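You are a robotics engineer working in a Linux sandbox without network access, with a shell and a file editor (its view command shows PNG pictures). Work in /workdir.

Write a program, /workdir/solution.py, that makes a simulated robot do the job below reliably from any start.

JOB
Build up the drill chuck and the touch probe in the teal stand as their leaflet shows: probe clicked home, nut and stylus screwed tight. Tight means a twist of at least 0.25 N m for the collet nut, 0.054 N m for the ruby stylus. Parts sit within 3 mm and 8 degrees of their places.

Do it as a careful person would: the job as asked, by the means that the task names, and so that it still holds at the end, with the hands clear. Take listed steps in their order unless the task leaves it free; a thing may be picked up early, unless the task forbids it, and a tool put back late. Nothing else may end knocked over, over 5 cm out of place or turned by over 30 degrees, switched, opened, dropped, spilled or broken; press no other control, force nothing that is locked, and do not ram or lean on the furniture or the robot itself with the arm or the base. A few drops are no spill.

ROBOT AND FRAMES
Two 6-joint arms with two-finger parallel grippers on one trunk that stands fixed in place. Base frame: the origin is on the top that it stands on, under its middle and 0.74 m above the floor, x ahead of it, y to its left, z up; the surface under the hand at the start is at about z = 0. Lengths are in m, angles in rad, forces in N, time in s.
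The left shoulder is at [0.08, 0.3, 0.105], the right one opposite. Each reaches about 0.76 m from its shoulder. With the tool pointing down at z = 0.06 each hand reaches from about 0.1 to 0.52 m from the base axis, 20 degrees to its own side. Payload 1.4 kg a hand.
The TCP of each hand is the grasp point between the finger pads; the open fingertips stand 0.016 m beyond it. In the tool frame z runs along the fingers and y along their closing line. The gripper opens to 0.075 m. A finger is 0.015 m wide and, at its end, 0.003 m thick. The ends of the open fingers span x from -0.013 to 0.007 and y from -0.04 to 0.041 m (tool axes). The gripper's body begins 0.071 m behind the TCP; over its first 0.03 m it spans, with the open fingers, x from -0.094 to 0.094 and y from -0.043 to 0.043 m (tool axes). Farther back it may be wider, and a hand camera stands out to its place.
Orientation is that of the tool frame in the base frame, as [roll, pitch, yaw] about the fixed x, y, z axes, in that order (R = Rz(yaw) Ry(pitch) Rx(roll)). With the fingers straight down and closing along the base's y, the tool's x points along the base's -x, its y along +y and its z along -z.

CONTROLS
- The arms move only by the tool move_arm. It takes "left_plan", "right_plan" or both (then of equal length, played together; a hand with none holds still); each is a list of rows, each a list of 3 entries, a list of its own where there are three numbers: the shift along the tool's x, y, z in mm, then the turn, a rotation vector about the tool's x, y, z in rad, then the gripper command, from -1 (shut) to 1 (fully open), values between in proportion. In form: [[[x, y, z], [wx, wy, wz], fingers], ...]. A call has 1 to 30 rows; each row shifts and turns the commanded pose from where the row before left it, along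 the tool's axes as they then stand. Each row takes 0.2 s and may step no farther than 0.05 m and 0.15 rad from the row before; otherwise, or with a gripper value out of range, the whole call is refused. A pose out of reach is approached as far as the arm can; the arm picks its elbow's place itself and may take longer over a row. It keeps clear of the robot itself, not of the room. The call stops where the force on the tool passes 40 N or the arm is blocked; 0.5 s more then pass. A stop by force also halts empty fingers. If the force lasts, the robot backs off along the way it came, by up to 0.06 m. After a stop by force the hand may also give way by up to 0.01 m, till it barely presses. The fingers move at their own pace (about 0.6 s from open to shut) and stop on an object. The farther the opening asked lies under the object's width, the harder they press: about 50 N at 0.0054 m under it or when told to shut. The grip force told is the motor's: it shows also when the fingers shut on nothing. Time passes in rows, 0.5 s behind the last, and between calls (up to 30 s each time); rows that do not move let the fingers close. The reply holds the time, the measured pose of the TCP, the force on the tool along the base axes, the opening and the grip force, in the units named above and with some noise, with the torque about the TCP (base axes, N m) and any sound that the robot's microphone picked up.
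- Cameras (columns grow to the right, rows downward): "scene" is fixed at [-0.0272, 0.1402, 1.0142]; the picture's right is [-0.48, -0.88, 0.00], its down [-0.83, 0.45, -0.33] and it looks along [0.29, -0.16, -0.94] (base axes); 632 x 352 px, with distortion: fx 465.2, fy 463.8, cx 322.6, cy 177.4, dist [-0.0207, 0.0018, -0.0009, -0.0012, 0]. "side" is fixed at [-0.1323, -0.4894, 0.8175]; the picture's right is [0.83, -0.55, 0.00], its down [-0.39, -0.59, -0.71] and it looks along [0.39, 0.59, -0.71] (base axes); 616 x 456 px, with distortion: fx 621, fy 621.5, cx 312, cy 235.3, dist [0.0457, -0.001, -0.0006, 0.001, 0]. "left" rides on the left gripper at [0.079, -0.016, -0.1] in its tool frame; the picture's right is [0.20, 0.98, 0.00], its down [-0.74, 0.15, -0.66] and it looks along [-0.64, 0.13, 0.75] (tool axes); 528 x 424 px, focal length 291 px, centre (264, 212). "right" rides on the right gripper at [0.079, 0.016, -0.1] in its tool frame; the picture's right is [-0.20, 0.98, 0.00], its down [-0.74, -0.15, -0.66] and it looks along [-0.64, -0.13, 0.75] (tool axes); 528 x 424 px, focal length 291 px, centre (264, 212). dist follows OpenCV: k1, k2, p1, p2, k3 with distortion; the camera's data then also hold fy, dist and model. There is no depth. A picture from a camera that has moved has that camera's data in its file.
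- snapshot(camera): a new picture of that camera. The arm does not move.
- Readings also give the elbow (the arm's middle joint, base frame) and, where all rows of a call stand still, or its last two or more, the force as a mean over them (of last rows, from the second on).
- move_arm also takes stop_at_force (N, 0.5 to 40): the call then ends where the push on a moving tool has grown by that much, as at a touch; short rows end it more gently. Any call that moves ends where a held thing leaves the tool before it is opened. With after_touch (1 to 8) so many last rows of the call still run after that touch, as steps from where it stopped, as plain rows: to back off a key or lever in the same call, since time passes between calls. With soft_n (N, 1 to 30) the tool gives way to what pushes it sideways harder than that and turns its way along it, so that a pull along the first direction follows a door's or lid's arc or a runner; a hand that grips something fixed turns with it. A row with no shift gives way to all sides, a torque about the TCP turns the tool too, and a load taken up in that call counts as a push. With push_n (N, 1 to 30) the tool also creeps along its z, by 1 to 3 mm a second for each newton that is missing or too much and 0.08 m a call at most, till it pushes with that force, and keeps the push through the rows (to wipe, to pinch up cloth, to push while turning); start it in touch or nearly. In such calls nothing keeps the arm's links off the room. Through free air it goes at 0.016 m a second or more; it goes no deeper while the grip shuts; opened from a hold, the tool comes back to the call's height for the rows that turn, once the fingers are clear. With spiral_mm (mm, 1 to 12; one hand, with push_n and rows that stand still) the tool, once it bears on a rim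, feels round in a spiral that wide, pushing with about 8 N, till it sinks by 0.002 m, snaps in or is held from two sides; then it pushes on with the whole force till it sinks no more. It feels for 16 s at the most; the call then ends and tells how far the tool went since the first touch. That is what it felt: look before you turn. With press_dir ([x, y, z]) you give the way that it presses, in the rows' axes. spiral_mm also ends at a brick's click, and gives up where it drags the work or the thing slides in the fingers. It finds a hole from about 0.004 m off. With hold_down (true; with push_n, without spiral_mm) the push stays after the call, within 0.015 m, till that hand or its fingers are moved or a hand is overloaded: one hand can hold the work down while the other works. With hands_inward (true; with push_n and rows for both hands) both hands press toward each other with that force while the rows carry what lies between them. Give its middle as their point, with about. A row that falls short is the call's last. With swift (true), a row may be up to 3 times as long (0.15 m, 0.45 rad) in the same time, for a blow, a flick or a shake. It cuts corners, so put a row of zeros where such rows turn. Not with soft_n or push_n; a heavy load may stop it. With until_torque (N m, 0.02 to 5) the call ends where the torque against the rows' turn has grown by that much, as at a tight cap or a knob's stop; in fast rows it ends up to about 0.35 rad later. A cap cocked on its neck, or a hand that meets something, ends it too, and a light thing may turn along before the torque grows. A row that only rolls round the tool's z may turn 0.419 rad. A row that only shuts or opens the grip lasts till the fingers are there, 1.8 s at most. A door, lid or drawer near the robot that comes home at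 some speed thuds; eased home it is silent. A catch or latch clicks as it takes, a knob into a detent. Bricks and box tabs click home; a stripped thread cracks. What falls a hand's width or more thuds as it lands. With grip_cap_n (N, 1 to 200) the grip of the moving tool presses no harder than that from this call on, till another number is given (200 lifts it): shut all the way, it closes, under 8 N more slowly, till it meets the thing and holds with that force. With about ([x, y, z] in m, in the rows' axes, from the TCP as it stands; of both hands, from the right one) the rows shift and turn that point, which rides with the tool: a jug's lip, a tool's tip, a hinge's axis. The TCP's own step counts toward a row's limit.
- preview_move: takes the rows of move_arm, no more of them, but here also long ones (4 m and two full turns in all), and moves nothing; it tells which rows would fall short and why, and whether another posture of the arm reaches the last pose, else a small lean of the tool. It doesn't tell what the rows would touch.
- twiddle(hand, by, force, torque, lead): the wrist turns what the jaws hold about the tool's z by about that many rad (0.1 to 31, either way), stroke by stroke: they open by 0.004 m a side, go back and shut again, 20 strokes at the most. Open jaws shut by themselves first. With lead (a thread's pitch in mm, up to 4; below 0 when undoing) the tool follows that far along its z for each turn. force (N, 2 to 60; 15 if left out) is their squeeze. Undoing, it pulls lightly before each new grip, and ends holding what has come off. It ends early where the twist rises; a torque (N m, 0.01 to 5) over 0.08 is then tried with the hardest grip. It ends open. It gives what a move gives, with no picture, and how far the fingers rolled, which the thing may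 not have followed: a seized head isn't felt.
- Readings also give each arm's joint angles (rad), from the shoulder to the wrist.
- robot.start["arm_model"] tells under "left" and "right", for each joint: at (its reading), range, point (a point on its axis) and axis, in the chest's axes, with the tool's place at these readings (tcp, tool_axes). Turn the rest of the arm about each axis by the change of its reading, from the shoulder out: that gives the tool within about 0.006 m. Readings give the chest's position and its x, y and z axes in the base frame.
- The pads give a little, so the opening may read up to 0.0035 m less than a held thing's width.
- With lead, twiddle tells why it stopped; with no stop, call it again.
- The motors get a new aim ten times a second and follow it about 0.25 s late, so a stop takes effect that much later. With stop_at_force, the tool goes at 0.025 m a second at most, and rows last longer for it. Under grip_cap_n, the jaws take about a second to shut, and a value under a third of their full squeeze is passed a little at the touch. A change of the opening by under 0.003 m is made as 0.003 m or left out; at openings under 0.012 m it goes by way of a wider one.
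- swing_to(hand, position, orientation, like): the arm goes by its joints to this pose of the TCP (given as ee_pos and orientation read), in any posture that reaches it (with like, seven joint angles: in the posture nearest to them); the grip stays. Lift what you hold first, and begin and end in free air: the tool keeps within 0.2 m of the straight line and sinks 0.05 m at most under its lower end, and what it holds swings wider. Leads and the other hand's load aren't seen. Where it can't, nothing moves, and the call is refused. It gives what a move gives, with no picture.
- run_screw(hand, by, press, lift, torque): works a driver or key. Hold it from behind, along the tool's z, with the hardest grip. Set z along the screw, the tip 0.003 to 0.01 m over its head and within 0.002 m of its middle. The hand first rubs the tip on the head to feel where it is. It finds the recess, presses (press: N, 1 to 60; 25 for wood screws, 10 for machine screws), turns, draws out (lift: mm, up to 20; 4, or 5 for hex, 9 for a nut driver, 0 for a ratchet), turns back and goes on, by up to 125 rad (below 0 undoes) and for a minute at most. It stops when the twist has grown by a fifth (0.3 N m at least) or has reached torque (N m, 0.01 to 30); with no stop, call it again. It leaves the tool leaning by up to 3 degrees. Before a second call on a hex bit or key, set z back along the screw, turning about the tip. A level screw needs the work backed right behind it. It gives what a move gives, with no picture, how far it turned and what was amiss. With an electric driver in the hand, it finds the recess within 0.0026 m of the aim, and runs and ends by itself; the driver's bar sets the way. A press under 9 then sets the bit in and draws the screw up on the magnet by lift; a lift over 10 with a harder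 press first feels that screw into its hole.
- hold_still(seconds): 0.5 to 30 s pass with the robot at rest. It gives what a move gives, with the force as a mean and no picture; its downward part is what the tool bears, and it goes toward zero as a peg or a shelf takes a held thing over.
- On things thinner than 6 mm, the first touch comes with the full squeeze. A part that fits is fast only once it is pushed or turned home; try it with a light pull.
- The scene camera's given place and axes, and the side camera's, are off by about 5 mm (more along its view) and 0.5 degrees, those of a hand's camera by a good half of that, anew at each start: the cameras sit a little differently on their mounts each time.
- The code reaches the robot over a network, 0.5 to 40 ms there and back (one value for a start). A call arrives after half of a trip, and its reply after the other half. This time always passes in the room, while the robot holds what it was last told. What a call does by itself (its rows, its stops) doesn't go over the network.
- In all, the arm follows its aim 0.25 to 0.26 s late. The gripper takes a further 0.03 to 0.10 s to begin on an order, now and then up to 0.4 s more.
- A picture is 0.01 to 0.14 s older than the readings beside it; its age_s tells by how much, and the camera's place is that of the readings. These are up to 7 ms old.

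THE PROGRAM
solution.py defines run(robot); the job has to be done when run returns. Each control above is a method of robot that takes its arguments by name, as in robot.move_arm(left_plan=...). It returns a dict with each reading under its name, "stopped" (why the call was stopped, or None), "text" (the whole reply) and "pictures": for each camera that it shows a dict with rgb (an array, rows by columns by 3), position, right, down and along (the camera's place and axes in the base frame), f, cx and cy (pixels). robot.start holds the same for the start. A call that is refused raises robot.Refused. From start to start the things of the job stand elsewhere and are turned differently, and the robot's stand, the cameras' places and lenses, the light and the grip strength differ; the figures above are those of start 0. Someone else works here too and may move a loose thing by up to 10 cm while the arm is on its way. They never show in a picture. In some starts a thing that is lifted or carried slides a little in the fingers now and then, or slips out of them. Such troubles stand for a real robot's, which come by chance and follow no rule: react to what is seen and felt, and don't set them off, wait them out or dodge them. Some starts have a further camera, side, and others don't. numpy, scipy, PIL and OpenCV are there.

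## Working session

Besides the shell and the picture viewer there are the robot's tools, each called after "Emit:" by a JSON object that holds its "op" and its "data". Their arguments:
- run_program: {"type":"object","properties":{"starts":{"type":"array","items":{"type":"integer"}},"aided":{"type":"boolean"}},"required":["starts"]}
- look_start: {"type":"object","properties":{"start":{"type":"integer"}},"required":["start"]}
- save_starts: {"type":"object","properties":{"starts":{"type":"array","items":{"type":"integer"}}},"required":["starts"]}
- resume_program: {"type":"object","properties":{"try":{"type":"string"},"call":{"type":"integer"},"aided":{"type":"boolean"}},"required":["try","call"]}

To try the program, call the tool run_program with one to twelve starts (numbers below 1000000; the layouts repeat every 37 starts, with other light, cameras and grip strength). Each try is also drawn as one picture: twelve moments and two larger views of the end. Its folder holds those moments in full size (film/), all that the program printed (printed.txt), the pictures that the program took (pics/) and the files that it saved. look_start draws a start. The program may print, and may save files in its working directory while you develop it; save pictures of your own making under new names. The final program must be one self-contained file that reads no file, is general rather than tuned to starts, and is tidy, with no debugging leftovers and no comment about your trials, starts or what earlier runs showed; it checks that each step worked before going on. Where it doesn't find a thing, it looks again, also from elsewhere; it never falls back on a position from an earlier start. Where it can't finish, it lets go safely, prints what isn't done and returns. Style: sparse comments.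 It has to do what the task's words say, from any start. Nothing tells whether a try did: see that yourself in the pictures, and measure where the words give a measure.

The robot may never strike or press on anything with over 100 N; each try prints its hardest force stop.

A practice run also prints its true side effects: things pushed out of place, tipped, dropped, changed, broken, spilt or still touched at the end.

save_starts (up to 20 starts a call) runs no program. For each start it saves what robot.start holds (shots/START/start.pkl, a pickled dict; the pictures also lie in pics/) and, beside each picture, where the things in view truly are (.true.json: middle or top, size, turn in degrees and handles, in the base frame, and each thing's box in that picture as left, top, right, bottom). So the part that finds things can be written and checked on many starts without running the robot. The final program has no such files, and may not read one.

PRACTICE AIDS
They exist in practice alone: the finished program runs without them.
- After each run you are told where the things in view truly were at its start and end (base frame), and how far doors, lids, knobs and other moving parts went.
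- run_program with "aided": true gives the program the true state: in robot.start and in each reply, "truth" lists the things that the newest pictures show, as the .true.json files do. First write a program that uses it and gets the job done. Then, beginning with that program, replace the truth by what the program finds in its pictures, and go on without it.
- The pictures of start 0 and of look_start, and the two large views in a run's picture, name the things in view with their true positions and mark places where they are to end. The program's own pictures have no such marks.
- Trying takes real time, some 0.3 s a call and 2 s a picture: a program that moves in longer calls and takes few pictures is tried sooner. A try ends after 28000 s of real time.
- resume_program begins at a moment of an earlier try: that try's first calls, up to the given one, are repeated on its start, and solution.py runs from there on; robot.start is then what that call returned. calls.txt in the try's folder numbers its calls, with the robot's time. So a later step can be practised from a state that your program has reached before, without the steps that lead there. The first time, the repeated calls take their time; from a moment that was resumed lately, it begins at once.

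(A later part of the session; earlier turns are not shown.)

```bash
cd /workdir && cat src/e_cell.py src/i_handle.py
```

```text
# ---------------------------------------------------------------- the work place

ROOM = 0.36, 0.54
BEYOND_PLATE = [(-90, -410, 0), (75, -272, 36)], [(-110, -800, 0), (90, -410, 75)]


class Cell:
    """Both arms, what stands round them, and the ways between."""

    def __init__(self, robot):
        self.robot = robot
        self.random = np.random.default_rng(0)
        self.robot_pose = np.eye(4)
        self.arms = [Arm(self, "left"), Arm(self, "right")]
        self.stands = make_stands()
        self.parts = {name: Part(name) for name in PROFILES}
        self.loose = [self.parts[name] for name in ORDER]
        self.furniture, self.keep_out, self.fixed_cameras = [], [], {}
        self.floor = 0.115
        self.heard = ""
        for arm in self.arms:
            arm.read(robot.start)

    def ask(self, control, **arguments):
        reply = getattr(self.robot, control)(**arguments)
        if "left_ee_pos" in reply:
            self.heard += reply["text"]
            for arm in self.arms:
                arm.read(reply)
            for arm in self.arms:
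                if part := arm.load:
                    part.T = arm.tool @ arm.load_pose
                    if arm.opening < arm.grasp.width / 2:
                        arm.load = None
                        for each in self.arms:
                            each.aim = each.command = each.q
                        raise Trouble(f"the {part.name} slipped out of the fingers")
        return reply

    def other(self, arm):
        return self.arms[arm is self.arms[0]]

    def solids(self, *without):
        return [self.stands] + [p for p in self.parts.values() if p.T is not None and p not in without]

    def room_for(self, balls, without=(), sink=0.0):
        """The least distance of each set of balls from the bench and what stands on it."""
        centres, radii = balls[..., :3], balls[..., 3]
        free = np.minimum.reduce([centres[..., 2] - self.floor + sink, ROOM[0] - centres[..., 0], ROOM[1] - centres[..., 1]])
        for solid in self.solids(*without) + self.furniture + self.keep_out:
            free = np.minimum(free, solid.distance(centres))
        return (free - radii).min(-1)

    def clearance(self, arm, q, opening=None, without=(), alone=False):
        links, hand = arm.balls(q, opening)
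        if arm.load and arm.load not in without:
            hand = np.concatenate([hand, moved_balls(arm.frames(q)[-1] @ arm.load_pose, arm.load.balls)], -2)
        moving = np.concatenate([links[..., 5:, :], hand], -2)
        free = self.room_for(moving, (arm.load, *without))
        other = self.other(arm)
        other_links, other_hand = other.balls(other.q)
        pairs = [(hand[..., ::4, :], links[..., :6, :]),
                 (moving[..., ::2, :], other_links[:2] if alone else np.vstack([other_links, other_hand[::3]]))]
        for a, b in pairs:
            apart = np.sqrt(np.abs((a[..., :3] ** 2).sum(-1)[..., None] + (b[..., :3] ** 2).sum(-1)[..., None, :]
                                   - 2 * a[..., :3] @ b[..., :3].swapaxes(-1, -2)))
            free = np.minimum(free, (apart - a[..., 3:] - b[..., None, :, 3]).min((-1, -2)) - 0.02)
        return free - (0.02, 0.01, 0.005, 0)[min(len(arm.sights), 3)]

    def travel(self, arm, goal, pace=1.0):
        """Takes an arm to these joint angles. False if there is no free way."""
        if slack(goal) < -0.01:
            return False
        way = Router(self, arm, goal).way()
        if way is None:
            return False
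        arm.resync()
        stopped = arm.follow(arm.rows_through(way[1:], pace))
        if stopped:
            raise Trouble(f"the {arm.name} arm was stopped on its way: {stopped}")
        return True

    def picture(self, camera, T=None):
        view = View(self.ask("snapshot", camera=camera)["pictures"][camera], camera, T)
        if T is None:
            view.T = self.robot_pose @ view.T
        view.block_out(np.vstack([balls for arm in self.arms for balls in arm.balls(arm.q)]))
        return view

    def look(self, arm, wait=0.5):
        if wait:
            self.ask("hold_still", seconds=wait)
        view = self.picture(arm.name, arm.tool @ arm.lens())
        view.q, view.strain = arm.q, arm.strain(arm.q)
        self.place(arm, view)
        arm.bias = view.T @ inv(arm.camera_model(view.q, view.strain, arm.errors))
        if arm.load:
            arm.load.T = arm.tool @ arm.load_pose
        return view

    def place(self, arm, view):
        """Finds where a hand's picture was taken by the stands' edges in it, which adds to the arm's calibration."""
        expected, J = arm.camera_slopes(view.q, view.strain)
        spread = J @ arm.doubt @ J.T + PICTURE_SCATTER * (1 + 9 * norm(arm.effort(chain(view.q))))
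        distance = np.clip(self.stands.distance(expected[None, :3, 3], 1)[0], 0.08, 0.25)
        doubt = 290 * np.sqrt(np.trace(spread[3:, 3:]) + np.trace(spread[:3, :3]) / distance ** 2)
        solids = self.solids() + self.furniture
        for search in (doubt > 4, 1, 2):
            view.T = expected
            edges = view.edges_of(self.stands, solids)
            if search and len(edges) > 60:
                view.aim_at(edges[::len(edges) // 100 + 1], search * spread, int(np.clip(30 * doubt ** 2, 1000, 25000)), self.random)
            information, fits = place_camera(view, self.stands, solids, expected, spread, (6, 4, 3, 2, 2) if search else (4, 3, 2))
            miss = gap(expected, view.T)
            if fits.sum() > min(20 + 5 * doubt, 120) and fits.mean() > (0.8 if search else 0.7) and miss @ inv(spread) @ miss < 60:
                view.placed = True
                arm.sights.append((view.q, view.strain, view.T, information))
                arm.calibrate()
                return
        view.T = expected

    def viewpoints(self, arm, target, near, far, count, steepest=0.25):
        """Joint angles from which the hand's camera has the target in its picture, above the fingers."""
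        r, n = self.random, 12000
        ways = unit(r.normal(size=(n, 3)))
        ways[:, 2] = np.abs(ways[:, 2])
        cameras = frame(target + ways * r.uniform(near, far, (n, 1)), -ways, r.normal(size=(n, 3)))
        cameras = cameras @ pose(turn=r.uniform([-0.4, -0.35, 0], [-0.2, 0.35, 0], (n, 3)))
        q = arm.solve(cameras[ways[:, 2] > steepest] @ inv(arm.lens()), roughly=True)
        q = q[slack(q) > 0.06]
        q = q[nimbleness(q) > 0.08][:3 * count] if len(q) else q
        return q[self.clearance(arm, q) > 0.025][:count] if len(q) else q

    def sight_of(self, arm, q, points, without=()):
        """Which points the hand's camera would see from q."""
        T = arm.frames(q)[-1] @ arm.lens()
        x, y, depth = carry(inv(T), points).T
        seen = (depth > 0.04) & (np.abs(x) < 0.85 * depth) & (y > -0.68 * depth) & (y < 0.4 * depth)
        seen &= (y < -0.2 * depth) | (np.abs(x) < 0.2 * depth) | (np.abs(x) > 0.55 * depth + y)
        for solid in self.solids(*without) + self.furniture:
            seen[seen] = ~solid.hides(points[seen], T[:3, 3])
        other = self.other(arm)
        links, hand = other.balls(other.q)
        balls = np.vstack([links, hand[hand[:, 3] > 0.004]])
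        rays, to_balls = points[seen] - T[:3, 3], balls[:, :3] - T[:3, 3]
        along = unit(rays) @ to_balls.T
        seen[seen] = ~((along > 0) & (along < norm(rays, axis=1)[:, None])
                       & ((to_balls ** 2).sum(1) - along ** 2 < balls[:, 3] ** 2)).any(1)
        return seen

    def observe(self, arm, points, others=(), near=0.15, steepest=0.1, without=()):
        """A placed picture of these points, from another side than the other views; None if there is none."""
        middle, marks = points.mean(0), self.stands.own_edges[::12, :3]
        q = np.vstack([self.viewpoints(arm, middle - [0, 0, down], a, b, 40, steepest)
                       for down, a, b in ((0, near, 0.25), (0.03, 0.2, 0.33), (0.03, 0.3, 0.5))])
        if not len(q):
            return None
        rays = middle - (arm.frames(q)[-1] @ arm.lens())[:, :3, 3]
        seen = np.array([self.sight_of(arm, one, np.vstack([points, marks]), without) for one in q])
        score = seen[:, :len(points)].mean(1) ** 2 * np.minimum(seen[:, len(points):].sum(1) / 16, 1) ** 2
        score *= (1.2 - np.abs(unit(rays)[:, 2]) ** 2) / (0.1 + norm(rays, axis=1)) / (1 + 0.1 * np.abs(q - arm.q).max(1))
        for view in others:
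            score *= 1.1 - (unit(rays[:, :2]) @ unit((middle - view.eye)[:2])) ** 2
        for i in np.argsort(-score)[:4]:
            if score[i] > 0 and self.travel(arm, q[i]):
                view = self.look(arm)
                if view.placed:
                    return view
        return None


class Router:
    """Finds a free way in joint space."""

    def __init__(self, cell, arm, goal):
        self.cell, self.arm, self.random = cell, arm, cell.random
        self.ends = np.array([arm.q, goal])
        self.end_room = cell.clearance(arm, self.ends) - 0.002

    def advance(self, a, b):
        """As far as the straight move from a to b is free."""
        way = np.linspace(a, b, int(np.abs(b - a).max() / 0.025) + 2)
        for i in range(0, len(way), 16):
            q = way[i:i + 16]
            need = np.minimum(0.016, (self.end_room + 0.025 * np.abs(q[:, None] - self.ends).max(-1)).min(1))
            blocked = self.cell.clearance(self.arm, q) < need
            if blocked.any():
                return way[max(i + blocked.argmax() - 2, 0)]
        return b

    def free(self, a, b):
        return self.advance(a, b) is b

    def grow(self, tree, towards):
        branch = min(tree, key=lambda branch: norm((branch[-1] - towards) * [2, 2, 1.5, 1, 0.7, 0.7]))
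        tree.append(branch + [self.advance(branch[-1], towards)])
        return tree[-1]

    def explore(self):
        """Trees of ways grow from both ends until they meet."""
        start, goal = self.ends
        if self.free(start, goal):
            return [start, goal]
        trees = [[start]], [[goal]]
        for turn in range(240):
            mine, theirs = trees[turn % 2], trees[1 - turn % 2]
            near = mine[self.random.integers(len(mine))][-1] if turn % 4 < 2 else start + self.random.random() * (goal - start)
            vias = np.clip(near + (0.25 + turn / 300) * self.random.normal(size=(8, 6)), LOW + 0.05, HIGH - 0.05)
            branch = self.grow(mine, vias[np.minimum(self.cell.clearance(self.arm, vias), 0.04).argmax()])
            other = self.grow(theirs, branch[-1])
            if other[-1] is branch[-1]:
                rest, way = (branch + other[-2::-1])[::1 - 2 * (turn % 2)], [start]
                while len(rest) > 1:
                    rest = rest[next(i for i in range(len(rest) - 1, 0, -1) if i == 1 or self.free(rest[0], rest[i])):]
                    way.append(rest[0])
                return way
        return None

    def risk(self, a, b):
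        """How long a load is on the way from a to b, weighed by what it would do if it fell."""
        q = np.linspace(*np.broadcast_arrays(a, b), 7)
        T = self.arm.root(self.arm.errors) @ chain(q)[-1]
        steps, (x, y, z) = gap(T[:-1], T[1:]), np.moveaxis((T[:-1] + T[1:])[..., :3, 3] / 2, -1, 0)
        length = np.sqrt((steps ** 2) @ np.repeat([1, 0.1], 3) + 0.01 * (np.diff(q, axis=0) ** 2).sum(-1))
        return (length * (1 + (z / 0.08) ** 2 * (1 + 2 * (ramp(x, 0.04, 0.16) + ramp(-y, 0.12, 0.28) + ramp(-x, 0.14, 0.3))))).sum(0)

    def keep_low(self, way):
        while len(way) < 6:
            i = np.argmax([self.risk(a, b) for a, b in zip(way, way[1:])])
            way.insert(i + 1, (way[i] + way[i + 1]) / 2)
        for size in np.geomspace(0.25, 0.04, 14):
            for i in range(1, len(way) - 1):
                before, after = way[i - 1], way[i + 1]
                towards = before + self.random.random((60, 1)) * (after - before)
                tries = way[i] + 0.7 * self.random.random((60, 1)) ** 2 * (towards - way[i]) + 0.5 * size * self.random.normal(size=(60, 6))
                tries = np.vstack([way[i], tries.clip(LOW + 0.03, HIGH - 0.03)])
                risk = self.risk(before, tries) + self.risk(tries, after)
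                tries = tries[np.argsort(risk)[:(risk < risk[0]).sum()]]
                for q in tries[self.cell.clearance(self.arm, tries) > 0.016][:3] if len(tries) else ():
                    if self.free(before, q) and self.free(q, after):
                        way[i] = q
                        break
        return way

    def way(self):
        way = self.explore()
        if way is None or not self.arm.load:
            return way
        ways = [way] + [self.explore() or way for _ in range(4 * (len(way) > 2))]
        return self.keep_low(min(ways, key=lambda way: sum(map(self.risk, way, way[1:]))))


# ---------------------------------------------------------------- taking and putting

def back_off(cell, arm):
    """Takes the open hand out from round a part, by the roomiest way."""
    T = arm.tool
    ways = [unit(-T[:3, 2] * a + Z * b) for a, b in ((1, 0), (1, 1), (0, 1), (1, -0.3))]
    poses = pose(np.array([0.008, 0.016, 0.03, 0.05])[:, None, None] * ways) @ T
    way = ways[room_along(cell, arm, poses, arm.opening).argmax()]
    poses = pose(np.linspace(0.006, 0.05, 7)[:, None] * way) @ T
    poses = poses[np.minimum.accumulate(slack(arm.solve(poses))) > -0.02]
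    if len(poses):
        arm.through(poses)


def let_go(cell, arm):
    arm.relax()
    arm.load = None
    arm.grip(arm.grasp.opening)
    back_off(cell, arm)


def check_hold(cell, arm):
    """Sees how the load sits in the fingers now."""
    view, part = cell.look(arm), arm.load
    for size in (1, 2.5):
        part.T = arm.tool @ arm.load_pose
        spread = spread_in(arm.tool, size * np.array([0.002, 0.0005, 0.002]), size * np.array([0.012, 0.06, 0.012]))
        share = refit(cell, part, [view], spread, arm.grasp.along)
        say('  hold', part.name, view.placed, round(share, 2), mm(gap(arm.tool @ arm.load_pose, part.T))); keep(view, 'hold_' + part.name, cell, [part])  #D
        if share > 0.55:
            arm.load_pose = inv(arm.tool) @ part.T
            break
    part.T = arm.tool @ arm.load_pose
    return view


def take(cell, part, grasp):
    """Picks a part up. False if the arm has no way there."""
    arm = grasp.arm

    def before(distance):
        T = part.T @ grasp.hold
        return pose(distance * Z) @ T if grasp.above else T @ pose(-distance * Z)

    rest(cell, cell.other(arm))
    arm.grip(grasp.opening, grip_cap_n=200)
    if not cell.travel(arm, arm.solve(before(0.05))):
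        return False
    view, thought = cell.look(arm), part.T
    share = refit(cell, part, [view], rest_doubt(part.T) / 3)
    say('  take', part.name, arm.name, 'at', mm(grasp.along), 'lean', np.degrees(grasp.lean).round(), 'room', mm(grasp.room), view.placed, round(share, 2), mm(gap(thought, part.T))); keep(view, 'take_' + part.name, cell, [part])  #D
    if share < 0.5:
        raise Trouble(f"the {part.name} isn't where it was")
    arm.grasp = grasp
    for distance, within in ((0.03, 0.002), (0.018, 0.0012), (0.008, 0.0012), (0, 0.001)):
        arm.move(before(distance), 0.04)
        arm.settle(before(distance), within, 3)
    st(arm, '  at', before(0))  #D
    arm.grip(0)
    st(arm, '  shut', before(0))  #D
    if not -0.004 < arm.opening - grasp.width < 0.002:
        raise Trouble(f"the fingers missed the {part.name}")
    arm.load, arm.load_pose, arm.bearing = part, inv(grasp.hold), 1.0
    start = arm.tool
    for up in (0.008, 0.02, 0.05):
        arm.move(pose(up * Z) @ start, 0.04)
    check_hold(cell, arm)
    return True


def lower(arm, goal, snug, wary, press=0.004):
    """Lowers the load to a pose, steering it above the height snug and going slowly near the heights wary.

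    Returns the height at which it came to bear on something, or arrived.
    """
    part, owed = arm.load, 0
    while (left := (height := part.T[2, 3]) - goal[2, 3]) > 0.0007 and owed < press:
        step = min(left + 0.001, np.clip(np.abs(height - np.array(wary)).min() / 2, 0.003, 0.012))
        steered = pose((left - step) * Z) @ goal @ inv(arm.load_pose)
        arm.move(steered if height > snug else pose(-step * Z) @ arm.tool, 0.025)
        owed = max(0, owed + step - (height - part.T[2, 3]) - 0.0002)
        say('     low', mm(part.T[:3, 3] - goal[:3, 3]), mm(part.T[:2, 2]), mm(owed), arm.force)  #D
    return part.T[2, 3]


def rate_places(cell, part, grasp, places, onward):
    room = level_room(cell, part, grasp, places)
    return np.where(room > 0.0005, room.clip(0, 0.004) + (onward - 0.01 * norm(places[:, :2, 3] - part.T[:2, 3], axis=1))[:, None] + 0.01, -1)


def put_down(cell, arm, places, onward):
    """Lays the load on the bench, in the best of these places. False if the arm gets to none."""
    part = arm.load
    rating = rate_places(cell, part, arm.grasp, places, onward)
    for i in np.argsort(-rating.max(1))[:5]:
        goal = places[i] @ spin(Z, ROLLS[rating[i].argmax()])
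        if rating[i].max() > 0 and cell.travel(arm, arm.solve(pose(0.04 * Z) @ goal @ inv(arm.load_pose)), 0.7):
            say('  put down', mm(goal[:3, 3]), goal[:3, 2].round(2), mm(onward[i]))  #D
            check_hold(cell, arm)
            lower(arm, pose(-0.006 * Z) @ goal, 0, [goal[2, 3] + 0.004], 0.003)
            arm.relax()
            arm.load = None
            arm.grip(arm.opening + 0.004)
            let_go(cell, arm)
            part.T = goal
            view = cell.look(arm)
            locate(cell, part, [view], goal[:3, 3], 0.07)
            keep(view, 'laid_' + part.name, cell, [part] * (part.T is not None)); check(cell, cell.robot.truth, [part.name])  #D
            if part.T is None:
                search(cell, part, goal[:3, 3])
            return True
    return False


def fetch(cell, part, whim):
    """Takes a part so that it can go to its seat. Where it lies badly for that, it is first put down in another pose.

    whim shuffles the choice among grasps, so that a second go is not the same as the first.
    """
    seat = Seat(cell, part)

    def ranked(options, rating):
        ratings = [rating(option) for option in options]
        order = np.argsort(-np.array(ratings) - whim * cell.random.random(len(options)))
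        return [options[i] for i in order if ratings[i] > -0.5]

    for _ in range(4):
        picks = grasps(cell, part, GRIPS[part.name])
        if not any(grasp.room > 0.0015 for grasp in picks) or part.name in PLATE_HOLES:
            picks += grasps(cell, part, TIGHT_GRIPS[part.name]) if part.name not in PLATE_HOLES or tilt(part.T) > 0.5 else []
        for grasp in ranked([g for g in picks if g.room > 0.0005 and g.along > 0], lambda g: seat.rate(g) + 2 * min(g.room, 0.004))[:4]:
            if take(cell, part, grasp):
                return grasp.arm
        places, onward = resting_places(cell, part)
        picks = ranked(picks, lambda g: min(g.room, 0.004) - 0.05 * abs(g.along - part.centre[0, 2]))[:10]
        for grasp in ranked(picks, lambda g: 4 * min(g.room, 0.004) - 0.1 * abs(g.along - part.centre[0, 2])
                            + rate_places(cell, part, g, places, onward).max())[:4]:
            if take(cell, part, grasp):
                if not put_down(cell, grasp.arm, places, onward):
                    raise Trouble(f"there is no place to put the {part.name}")
                break
        else:
            break
    raise Trouble(f"the hands can't get at the {part.name}")
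```

```bash
cd /workdir && cat src/h_grasp.py src/b_model.py; cat dev/harness.py dev/x0.py; cat dev/h.py; ls runs | tail -8
```

```text
# ---------------------------------------------------------------- grasps

# A grip: the spot on the part's axis, how far beyond the TCP that lies on the pads, the part's width there,
# and how much wider the fingers open. The tight ones are for parts that lie awkwardly.
GRIPS = {"chuck": [(10, 4, 46, 12), (37, 5, 31.5, 12)], "shank": [(10, 4, 46, 12)], "probe": [(19, 5, 40, 12)],
         "nut": [(11, 9, 41, 12)], "collet": [(28, 10, 24.4, 12)], "drill": [(68, 4, 12, 12)], "stylus": [(8, 12, 14, 12)]}
TIGHT_GRIPS = {"chuck": [(10, 9, 46, 7), (37, 9, 31.5, 7), (-14, 9, 28, 7)],
               "shank": [(10, 9, 46, 7), (28, 9, 40, 7), (-14, 9, 28, 7)], "probe": [(19, 9, 40, 6), (-6, 9, 20, 8)],
               "nut": [(10, 11, 41, 7)], "collet": [(28, 11, 24.4, 6)], "drill": [(60, 12.5, 12, 9)], "stylus": [(6, 12.5, 14, 8)]}
ROLLS = np.radians(np.arange(-180, 180, 10))
LEANS = np.radians([15, 25, 35, 45, 52, 58, 65, 72, 80, 90, 105, 120, 135, 150])
LEANS = np.r_[LEANS, -LEANS]


def grip_pose(roll, lean, along, depth):
    """The tool in a part's frame: closing across the axis, and leaning so far from pointing down along it."""
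    return spin(Z, roll) @ pose(along * Z) @ spin(Y, PI - lean) @ pose([0.003, 0, -depth])


def room_at(cell, arm, poses, opening, without=()):
    """The room at these tool poses; less near the end of the arm's range."""
    q = arm.solve(poses, roughly=True)
    ok = (slack(q) > 0.02) & (poses[..., 2, 2] < 0.1)
    room = np.full(ok.shape, -1.0)
    if ok.any():
        q[ok] = arm.solve(poses[ok])
        ok &= slack(q) > 0.02
    if ok.any():
        ease = np.minimum((slack(q[ok]) - 0.02) / 10, (nimbleness(q[ok]) - 0.05) / 3)
        room[ok] = np.minimum(cell.clearance(arm, q[ok], opening, without, alone=True), np.where(ease > 0, ease, -1))
    return room


def room_along(cell, arm, poses, opening, without=()):
    """The least room over a series of poses; the first axis runs along the series."""
    room = np.full(poses.shape[1:-2], 1.0)
    for T in poses:
        ok = room > -0.004
        if ok.any():
            room[ok] = np.minimum(room[ok], room_at(cell, arm, T[ok], opening, without))
    return room


def pick_room(cell, arm, part, grips, opening):
    """Room for taking a part with these grips, and whether to come along the fingers or from above."""
    T = part.T @ grips
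    room = room_along(cell, arm, np.array([pose(up * Z) @ T for up in (0, 0.05, 0.025)]), opening, (part,))
    ways = np.full((2, *room.shape), -1.0)
    T, ok = T[room > -0.004], room > -0.004
    for way, at in zip(ways, (lambda d: T @ pose(-d * Z), lambda d: pose(d * Z) @ T)) if len(T) else ():
        way[ok] = room_along(cell, arm, np.array([at(d) for d in (0, 0.015, 0.03, 0.05)]), opening)
    return np.minimum(room, ways.max(0)), ways[1] > ways[0] + 0.001


def spread_out(room, steps):
    """Rates each of ROLLS by its room and by that of its neighbours."""
    return room.clip(-1, 0.004) + 0.02 * sum(np.roll(room.clip(-0.005), k, -1) for k in range(-steps, steps + 1))


class Grasp:
    def __init__(self, arm, grip, lean, roll=0.0, room=0.0, above=False):
        self.arm, self.lean, self.room, self.above = arm, lean, room, above
        self.along, depth, self.width, play = np.array(grip) * MM
        self.opening = self.width + play
        self.hold = grip_pose(roll, lean, self.along, depth)


def grasps(cell, part, grips):
    """For each arm, grip and lean the roomiest way of taking a part where it is."""
    found = []
    for arm in cell.arms:
        for grip in grips:
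            along, depth, width, play = np.array(grip) * MM
            room, above = pick_room(cell, arm, part, grip_pose(ROLLS, LEANS[:, None], along, depth), width + play)
            found += [Grasp(arm, grip, LEANS[i], ROLLS[j], room[i, j], above[i, j])
                      for i, j in enumerate(spread_out(room, 3).argmax(1)) if room[i, j] > -0.003]
    return found


# For each part: its socket, what takes it, and the height of its foot or flange
# when it meets the mouth, when the fit gets snug, when it may be let go at the earliest and at the latest, and at home.
SEATS = {"chuck": (SOCKET_Y, None, 159, 100, 94, 86, 80), "shank": (-SOCKET_Y, None, 159, 100, 94, 86, 80),
         "collet": (SOCKET_Y, "chuck", 130, 120, 118, 111, 108), "drill": (SOCKET_Y, "collet", 140, 139, 120, 109, 108),
         "nut": (SOCKET_Y, "drill", 204, 130, 132, 126, 121.7), "probe": (-SOCKET_Y, "shank", 128, 127, 131, 116, 116),
         "stylus": (-SOCKET_Y, "probe", 167, 166.5, 165.5, 162, 161)}
HOVER = 0.012


class Seat:
    def __init__(self, cell, part):
        self.cell, self.part = cell, part
        self.y, host, *heights = SEATS[part.name]
        self.host = cell.parts.get(host)
        self.mouth, self.snug, self.inside, self.release, self.home = np.array(heights) * MM

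    def at(self, height, roll=0.0):
        place = carry(self.host.T, np.array([self.host.z[-1] * Z]))[0, :2] if self.host else (0, self.y)
        return pose([*place, height]) @ spin(Z, roll)

    def holds_part(self):
        T = self.part.T
        return T is not None and norm(T[:2, 3] - self.at(0)[:2, 3]) < 0.005 and tilt(T) < 0.12 and 0.07 < T[2, 3] < self.inside

    def room(self, arm, hold, opening):
        """For each of ROLLS, the room that the arm has while it puts the part in."""
        heights = self.release, self.mouth + HOVER, (self.mouth + self.release) / 2
        return room_along(self.cell, arm, np.array([self.at(z, ROLLS) @ hold for z in heights]), opening, (self.part,))

    def rate(self, grasp):
        """How well a grasp serves for putting the part in; below zero if it doesn't."""
        room = self.room(grasp.arm, grasp.hold, grasp.opening) if abs(grasp.lean) < 1.6 else np.zeros(1)
        if (room > 0.0005).sum() < 3:
            return -1
        return 0.004 + min(room.max(), 0.003) + 0.0003 * min((room > 0).sum(), 10) - 0.002 * abs(abs(grasp.lean) - 0.6)


def resting_places(cell, part):
    """Free poses to put a part down in, and how well it can be taken to its seat from each."""
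    x, y, heading = cell.random.uniform((-0.21, -0.3, -PI), (0.16, 0.34, PI), (3000, 3)).T
    T = part.at_rest(x, y, heading, cell.random.choice(part.put_tilts, len(x)))
    T = T[cell.room_for(moved_balls(T, part.balls), (part,), 1) > 0.025][:300]
    seat, onward = Seat(cell, part), np.zeros(len(T))
    for arm in cell.arms:
        for grasp in (Grasp(arm, GRIPS[part.name][0], lean) for lean in np.radians([35, 45, 52, 58, -35, -45, -58])):
            if (rating := seat.rate(grasp)) > 0:
                room = level_room(cell, part, grasp, T).max(1)
                onward = np.maximum(onward, (room > 0.001) * (rating + room.clip(0, 0.008)))
    return T, onward


def level_room(cell, part, grasp, places):
    """For each place and each of ROLLS, the room for a grasp there whose fingers close about level."""
    hold = inv(grasp.arm.load_pose) if grasp.arm.load else grasp.hold
    T = places[:, None] @ spin(Z, ROLLS) @ hold
    level = (np.abs(T[..., 2, 1]) < 0.2) & (T[..., 2, 2] < 0)
    room = np.full(level.shape, -1.0)
    room[level] = room_along(cell, grasp.arm, np.array([T[level], pose(0.05 * Z) @ T[level]]), grasp.opening, (part,))
    return room


# ---------------------------------------------------------------- the things

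def line(a, b, n):
    """Edge samples: rows of place and direction."""
    a, b = np.array(a, float), np.array(b, float)
    return np.hstack([a + (b - a) * ((np.arange(n) + 0.5) / n)[:, None], np.tile(unit(b - a), (n, 1))])


def circle(x, y, z, r, n):
    a = (np.arange(n) + 0.5) * 2 * PI / n
    return np.column_stack([x + r * np.cos(a), y + r * np.sin(a), z + 0 * a, -np.sin(a), np.cos(a), 0 * a])


def outline(corners, pitch):
    corners = np.array(corners, float)
    return np.vstack([line(a, b, max(3, int(norm(b - a) / pitch))) for a, b in zip(corners, np.roll(corners, -1, 0))])


class Solid:
    """Boxes (low corner, high corner) and upright cones (x, y, z0, z1, r0, r1) at a pose T."""

    def __init__(self, boxes=(), cones=(), T=None, edges=None, dark=False):
        self.dark = dark
        self.boxes = np.reshape(boxes, (-1, 2, 3)) * MM
        self.cones = np.reshape(cones, (-1, 6)) * MM
        self.T = np.eye(4) if T is None else T
        self.own_edges = None if edges is None else edges * [MM, MM, MM, 1, 1, 1]
        corners = [self.boxes.reshape(-1, 3)]
        for x, y, z0, z1, r0, r1 in self.cones:
            r = max(r0, r1)
            corners.append([[x - r, y - r, z0], [x + r, y + r, z1]])
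        corners = np.vstack(corners)
        self.bounds = corners.min(0), corners.max(0)

    def edges(self, eye):
        return self.own_edges

    def distance(self, points, near=0.08):
        p = carry(inv(self.T), points)
        low, high = self.bounds
        out = norm(np.maximum(np.abs(p - (low + high) / 2) - (high - low) / 2, 0), axis=-1)
        close = out < near
        p, best = p[close], np.inf
        for low, high in self.boxes:
            d = np.abs(p - (low + high) / 2) - (high - low) / 2
            best = np.minimum(best, norm(np.maximum(d, 0), axis=-1) + np.minimum(d.max(-1), 0))
        for x, y, z0, z1, r0, r1 in self.cones:
            side = np.hypot(p[:, 0] - x, p[:, 1] - y) - np.interp(p[:, 2], [z0, z1], [r0, r1])
            end = np.maximum(z0 - p[:, 2], p[:, 2] - z1)
            best = np.minimum(best, np.hypot(np.maximum(side, 0), np.maximum(end, 0)) + np.minimum(np.maximum(side, end), 0))
        out[close] = best
        return out

    def hides(self, points, eye, skin=3e-4):
        back = inv(self.T)
        p = carry(back, points)
        d = carry(back, eye[None]) - p
        d = np.where(np.abs(d) < 1e-9, 1e-9, d)

        def crosses(low, high):
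            a, b = (low - p) / d, (high - p) / d
            return np.maximum(np.minimum(a, b).max(1), 0) < np.minimum(np.maximum(a, b).min(1), 1)

        close = crosses(*self.bounds)
        p, d = p[close], d[close]
        hit = np.zeros(len(p), bool)
        for low, high in self.boxes if len(p) else ():
            hit |= crosses(low + skin, high - skin)
        for x, y, z0, z1, r0, r1 in self.cones if len(p) else ():
            a, b = (z0 + skin - p[:, 2]) / d[:, 2], (z1 - skin - p[:, 2]) / d[:, 2]
            t0, t1 = np.maximum(np.minimum(a, b), 0), np.minimum(np.maximum(a, b), 1)
            slope = (r1 - r0) / (z1 - z0)
            u, v, r, dr = p[:, 0] - x, p[:, 1] - y, r0 - skin + slope * (p[:, 2] - z0), slope * d[:, 2]
            A, B, C = d[:, 0] ** 2 + d[:, 1] ** 2 - dr * dr, u * d[:, 0] + v * d[:, 1] - r * dr, u * u + v * v - r * r
            t = np.array([t0, t1, np.clip(-B / np.maximum(A, 1e-12), t0, t1)])
            hit |= (t0 < t1) & (((A * t + 2 * B) * t + C).min(0) < 0)
        close[close] = hit
        return close


SOCKET_Y, SOCKET_TOP, KEY_HEIGHT = 0.0472, 0.080, 0.010
PLATE = np.array([5.2, -180.8, 90, 55, 19.7])


def make_stands():
    """The teal stand with the grey stand and the plate that are screwed down beside it."""
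    edges, boxes, cones = [], [], []

    def block(x, y, dx, dy, z0, z1, pitch=7):
        corners = [(x - dx, y - dy), (x + dx, y - dy), (x + dx, y + dy), (x - dx, y + dy)]
        boxes.append([(*corners[0], z0), (*corners[2], z1)])
        edges.append(outline([(*c, z1) for c in corners], pitch))
        edges.append(outline([(*c, z0) for c in corners], 2 * pitch))
        edges.extend(line((*c, z0), (*c, z1), 8) for c in corners if z1 - z0 > 30)

    def ring(x, y, z0, z1, bore):
        cones.append((x, y, z0, z1, 24, 24))
        edges.extend([circle(x, y, z1, 24, 24), circle(x, y, z0, 24, 24), circle(x, y, z1, bore, 20)])

    block(0, 0, 32, 80, 7, 72)
    block(0, 0, 41.2, 94.5, 0, 7, 9)
    block(10, 175.8, 75, 30.2, 4.5, 71.7)
    block(10, 175.8, 88, 36, 0, 4.5, 11)
    block(*PLATE[:4], 0, PLATE[4])
    for k in (-1, 1):
        y = k * SOCKET_Y / MM
        ring(0, y, 72, 80, 16)
        ring(10 + k * 42.2, 175.8, 71.7, 78, 16.5)
        boxes.extend([(-8, y + j - 5.5, 79), (8, y + j + 5.5, 90)] for j in (-21.5, 21.5))
        edges.append(outline([(-32, y + a, 44.3 + b) for a, b in ((-22.2, -8.4), (22.2, -8.4), (22.2, 8.4), (-22.2, 8.4))], 6))
    edges.extend([circle(-58, -150.7, PLATE[4], 11.4, 12), circle(66.5, -180.8, PLATE[4], 10.5, 12)])
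    return Solid(boxes, cones, edges=np.vstack(edges))


STEEL, DARK, BLUE, GOLD, RUBY = range(5)
HOLDER = [(-68.4, 3, STEEL), (-66.5, 4.7, STEEL), (-62.4, 4.7, STEEL), (-61, 3, STEEL), (-48.3, 3, STEEL), (-48.3, 8.7, STEEL),
          (0, 15.9, DARK), (0, 23, DARK), (7.3, 23, DARK), (11, 19.3, DARK), (15, 23, DARK), (20, 23, DARK)]
# Turned profiles as (z, radius, material up to the next point), the bore at the top, the mass, and the tilts it can rest at.
PROFILES = {
    "shank": (HOLDER + [(20, 20, BLUE), (36, 20, BLUE)], 10, 0.45, (76, 84, 91, 180)),
    "probe": ([(-12, 10, STEEL), (0, 10, STEEL), (0, 20, STEEL), (8.5, 20, DARK), (18, 20, BLUE), (34.5, 20, BLUE),
               (45, 10.8, BLUE)], 3, 0.2, (90, 0, 180)),
    "chuck": (HOLDER + [(20, 15.5, STEEL), (37, 15.5, STEEL), (50, 15.8, STEEL)], 12.3, 0.48, (76, 84, 91, 180)),
    "nut": ([(0, 20.5, DARK), (16.3, 20.5, DARK), (23, 17, DARK)], 8.2, 0.15, (0, 90, 180)),
    "collet": ([(0, 9, GOLD), (25, 12.2, GOLD), (32, 12.2, GOLD)], 6.5, 0.05, (0, 84, 180)),
    "drill": ([(0, 6, STEEL), (44, 6, DARK), (92, 6, DARK), (96, 0.5, DARK)], 0, 0.05, (90,)),
    "stylus": ([(-6, 2, STEEL), (0, 2, STEEL), (0, 7, STEEL), (12, 7, STEEL), (12, 2, STEEL), (51.5, 2, RUBY),
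                (53, 3.5, RUBY), (55, 4, RUBY), (57, 3.5, RUBY), (59, 1, RUBY)], 0, 0.01, (93,)),
}
MARK_AT = {"shank": 0.028, "probe": 0.026, "chuck": 0.01, "nut": 0.011, "collet": 0.016, "drill": 0.07, "stylus": 0.055}
ORDER = "chuck", "shank", "collet", "drill", "nut", "probe", "stylus"
PUT_TILTS = {"shank": [86], "probe": [90], "chuck": [89], "nut": [0, 90], "collet": [0, 84], "drill": [90], "stylus": [93]}
PLATE_HOLES = {"drill": (-0.058, -0.2105, 0.004), "stylus": (0.004, -0.2105, 0.0197)}


class Part(Solid):
    def __init__(self, name):
        rows, bore, self.mass, rests = PROFILES[name]
        super().__init__(cones=[(0, 0, a[0], b[0], a[1], b[1]) for a, b in zip(rows, rows[1:]) if b[0] > a[0]], dark=True)
        self.name, self.bore, self.rests = name, bore * MM, np.radians(rests)
        self.put_tilts = np.radians(PUT_TILTS[name])
        self.z, self.r = np.array(rows)[:, :2].T * MM
        self.material = np.array(rows)[:, 2].astype(int)
        self.middle, self.mark = (self.z[0] + self.z[-1]) / 2, MARK_AT[name]
        z = np.linspace(self.z[0], self.z[-1], 100)[1:-1]
        self.centre = np.array([np.average(z, weights=self.radius(z) ** 2) * Z])
        self.balls = np.vstack([[(0, 0, z, r) for z, r in zip(np.linspace(z0, z1, n), np.linspace(r0, r1, n))]
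                                for _, _, z0, z1, r0, r1 in self.cones for n in [int((z1 - z0) / 0.008) + 2]])
        self.own = self.material_at(np.array([[1, 0, self.mark]]))[0]
        self.spots, self.spot_material, self.area = map(np.array, zip(*map(self.aspect, np.linspace(0, PI, 13))))
        self.T = None

    def radius(self, z):
        return np.interp(z, self.z + 1e-9 * np.arange(len(self.z)), self.r, left=-1, right=-1)

    def aspect(self, angle):
        """Spots on the part as seen from this angle off its axis (every third lies just beside it), their materials, the area."""
        size = np.hypot(self.z[-1] - self.middle, self.r.max()) + 0.006
        across = np.linspace(-1, 1, 61)
        rays = grid(size * across, (self.r.max() + 0.006) * across[::2], size * across[::-1])
        rays = (carry(spin(Y, angle), rays) + self.middle * Z).reshape(-1, len(across), 3)
        inside = np.hypot(rays[..., 0], rays[..., 1]) < self.radius(rays[..., 2])
        hit, depth = inside.any(1), self.distance(rays)
        beside = np.abs(depth.min(1) - 0.004) < 0.0015
        on, off, share = rays[hit, inside[hit].argmax(1)], rays[beside, depth[beside].argmin(1)], np.arange(48) * 0.618034 % 1
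        weights = np.cumsum(np.bincount(self.material_at(on))[self.material_at(on)] ** -0.7)
        spots = on[np.searchsorted(weights, share * weights[-1])]
        spots[::3] = off[(share[::3] * len(off)).astype(int)]
        return spots, self.material_at(spots), hit.mean()

    def material_at(self, points):
        material = self.material[np.searchsorted(self.z, points[:, 2]).clip(1, len(self.z) - 1) - 1]
        return np.where(norm(points[:, :2], axis=1) < self.bore * (points[:, 2] > self.z[-1] - 0.004), DARK, material)

    def at_rest(self, x, y, heading, lean):
        """Poses with the most telling spot over (x, y) and the lowest point on the bench or the plate."""
        T = spin(Z, heading) @ spin(Y, lean)
        lean = np.asarray(lean)[..., None]
        on_plate = (np.abs(x / MM - PLATE[0]) < PLATE[2]) & (np.abs(y / MM - PLATE[1]) < PLATE[3])
        T[..., 0, 3], T[..., 1, 3] = x - self.mark * T[..., 0, 2], y - self.mark * T[..., 1, 2]
        T[..., 2, 3] = (self.r * np.abs(np.sin(lean)) - self.z * np.cos(lean)).max(-1) + on_plate * PLATE[4] * MM
        return T

    def edges(self, eye):
        """Creases, and the outline as seen from eye (in the part's frame)."""
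        rings = [(z, r) for z, r in zip(self.z, self.r) if r > 0.005] + [(self.z[-1], self.bore)] * (self.bore > 0)
        edges = [circle(0, 0, z, r, int(12 + r / 0.0012)) for z, r in rings]
        for _, _, z0, z1, r0, r1 in self.cones:
            c = (r0 + (r1 - r0) * (eye[2] - z0) / (z1 - z0)) / max(np.hypot(eye[0], eye[1]), 1e-6)
            for a in np.arctan2(eye[1], eye[0]) + np.arccos(c) * np.array([-1, 1]) if abs(c) < 1 else ():
                way = np.array([np.cos(a), np.sin(a), 0])
                edges.append(line(r0 * way + z0 * Z, r1 * way + z1 * Z, int((z1 - z0) / 0.0025) + 1))
        return np.vstack(edges)


# ---- dev harness
import pickle, time, os, sys, traceback
np.set_printoptions(precision=4, suppress=True, linewidth=200)
LOGF = open('dev.txt', 'w')
def say(*a):
    print(*a, file=LOGF, flush=True)
KEPT = [0]
def mm(v): return (np.asarray(v) * 1000).round(1)
class Log:
    def __init__(s, robot):
        s.r = robot; s.log = [('start', {}, robot.start)]; s.start = robot.start; s.Refused = robot.Refused; s.truth = {}; s.note(robot.start); s.n = 0
    def note(s, r):
        for t in r.get('truth') or []: s.truth[t['name']] = t
    def __getattr__(s, n):
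        def f(**k):
            r = getattr(s.r, n)(**k); s.log.append((n, k, r)); s.note(r); s.last = r if 'clock' in r else s.__dict__.get('last')
            return r
        return f
    def save(s):
        out = []
        for n, k, r in s.log:
            r = dict(r); r['pictures'] = {a: dict(b) for a, b in dict(r.get('pictures', {})).items()}; out.append((n, k, r))
        pickle.dump(out, open('log.pkl', 'wb'))
def flat(o):
    if isinstance(o, (Cell,)): return ('@cell',)
    if isinstance(o, (View, Solid, Arm)): return ('@', type(o).__name__, {k: (('@part', v.name) if k == 'load' and v else ('@grasp', {a: b for a, b in v.__dict__.items() if a != 'arm'}) if k == 'grasp' and v else flat(v)) for k, v in o.__dict__.items() if k not in ('image', 'maps')})
    if isinstance(o, list): return [flat(x) for x in o]
    if isinstance(o, dict): return {k: flat(x) for k, x in o.items()}
    return o
def unflat(o, cell):
    if isinstance(o, tuple) and len(o) and isinstance(o[0], str):
        if o[0] == '@cell': return cell
        if o[0] == '@part': return cell.parts[o[1]]
        if o[0] == '@grasp':
            x = object.__new__(Grasp); x.__dict__.update(o[1]); return x
        if o[0] == '@':
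            x = object.__new__(globals()[o[1]]); x.__dict__.update({k: unflat(v, cell) for k, v in o[2].items()})
            if o[1] == 'View': x.maps = {}; x.image = cv2.GaussianBlur(x.rgb.astype(np.float32), (0, 0), 0.6)
            return x
    if isinstance(o, list): return [unflat(x, cell) for x in o]
    if isinstance(o, dict): return {k: unflat(x, cell) for k, x in o.items()}
    return o
def dump(cell, name, **extra):
    d = {k: flat(v) for k, v in cell.__dict__.items() if k != 'robot'}; d['loose'] = [('@part', p.name) for p in cell.loose]
    pickle.dump((d, flat(extra)), open(name + '.pkl', 'wb')); say('state', name, 'clock', cell.robot.last['clock'])
def restore(robot, path):
    d, extra = pickle.load(open(path, 'rb')); cell = object.__new__(Cell); cell.robot = robot
    cell.parts = unflat(d.pop('parts'), cell)
    for k, v in d.items(): setattr(cell, k, unflat(v, cell))
    for a in cell.arms:
        for k, v in dict(grasp=None, command=a.aim, bearing=1., push=np.zeros(6)).items(): a.__dict__.setdefault(k, v)
    for a in cell.arms:
        if a.grasp: a.grasp.arm = a
    cell.__dict__.setdefault('loose', [cell.parts[n] for n in ORDER])
    if not cell.__dict__.get('fixed_cameras'): cell.fixed_cameras = {}
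    for n, p in cell.parts.items(): p.__dict__.update({k: v for k, v in Part(n).__dict__.items() if k != 'T'})
    return cell, unflat(extra, cell)
TRUE = {'chuck': 'collet chuck', 'shank': 'probe shank', 'probe': 'touch probe', 'collet': 'gold collet', 'drill': 'twist drill', 'nut': 'collet nut', 'stylus': 'ruby stylus'}
def check(cell, truth, only=None, o=None):
    d = truth.get('twist drill')
    if not truth: return
    o = cell.__dict__.setdefault('_o', None) if o is None else o
    if o is None: o = cell._o = np.array([.257, d['centre'][1] + .2105, 0])
    for n, p in cell.parts.items():
        t = truth.get(TRUE[n])
        if t and (only is None or n in only): say('   ', n, 'true', mm(t['centre'] - o), t['tilt'], t['yaw'], 'mine-true', None if p.T is None else (mm(carry(p.T, np.array([p.middle * Z]))[0] - t['centre'] + o), round(np.degrees(tilt(p.T)))))
def keep(view, name, cell=None, parts=()):
    im = cv2.resize((255 * (view.rgb[..., ::-1] / 255) ** .8).astype(np.uint8), None, fx=2, fy=2, interpolation=cv2.INTER_CUBIC)
    for p in parts:
        for x, y in view.project(view.edges_of(p, cell.solids())[:, :3]): cv2.circle(im, (int((2 * x + .5) * 16), int((2 * y + .5) * 16)), 12, (0, 0, 255), -1, cv2.LINE_AA, 4)
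    KEPT[0] += 1; cv2.imwrite('%03d_%s.jpg' % (KEPT[0], name), im)
def resume(robot, path):
    r = Log(robot); cell, ex = restore(r, '/workdir/runs/' + path + '.pkl'); r.last = robot.start
    return r, cell, ex
def st(arm,n,T=None):
    say(n,'tcp',mm(arm.tool[:3,3]),*(() if T is None else ('miss',mm(gap(arm.tool,T)))),'lag',mm(arm.aim-arm.q),mm(gap(chain(arm.q)[-1],chain(arm.aim)[-1])[:3]),'F',arm.force.round(1),'open',mm(arm.opening))
T0=time.time()
run_=run
def run(robot):
    r=Log(robot)
    try: run_(r)
    finally:
        say('END',r.last['clock'],len(r.log)-1,round(time.time()-T0));r.save()
import pickle,sys,glob,numpy as np
for d in sorted(glob.glob('runs/%s*'%sys.argv[1])):
    L=pickle.load(open(d+'/log.pkl','rb'));print(d)
    print('  ',[(i,round(r['clock']),l[7:]) for i,(n,k,r) in enumerate(L) for l in r.get('text','').split('\n') if 'heard' in l and 'clock' in r])
    if len(sys.argv)>2:
        out=[]
        for i,(n,k,r) in enumerate(L):
            t={x['name']:x for x in r.get('truth') or []}
            if n=='snapshot' and sys.argv[2] in t and t[sys.argv[2]]['centre'][2]>.125 and sys.argv[3] in t: out.append('%d/%d'%(t[sys.argv[2]]['yaw'],t[sys.argv[3]]['yaw']))
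        print('  ',*out)
022_start7
023_start7
024_start7
025_start7
026_start7
027_start19
027_start4
027_start7
```

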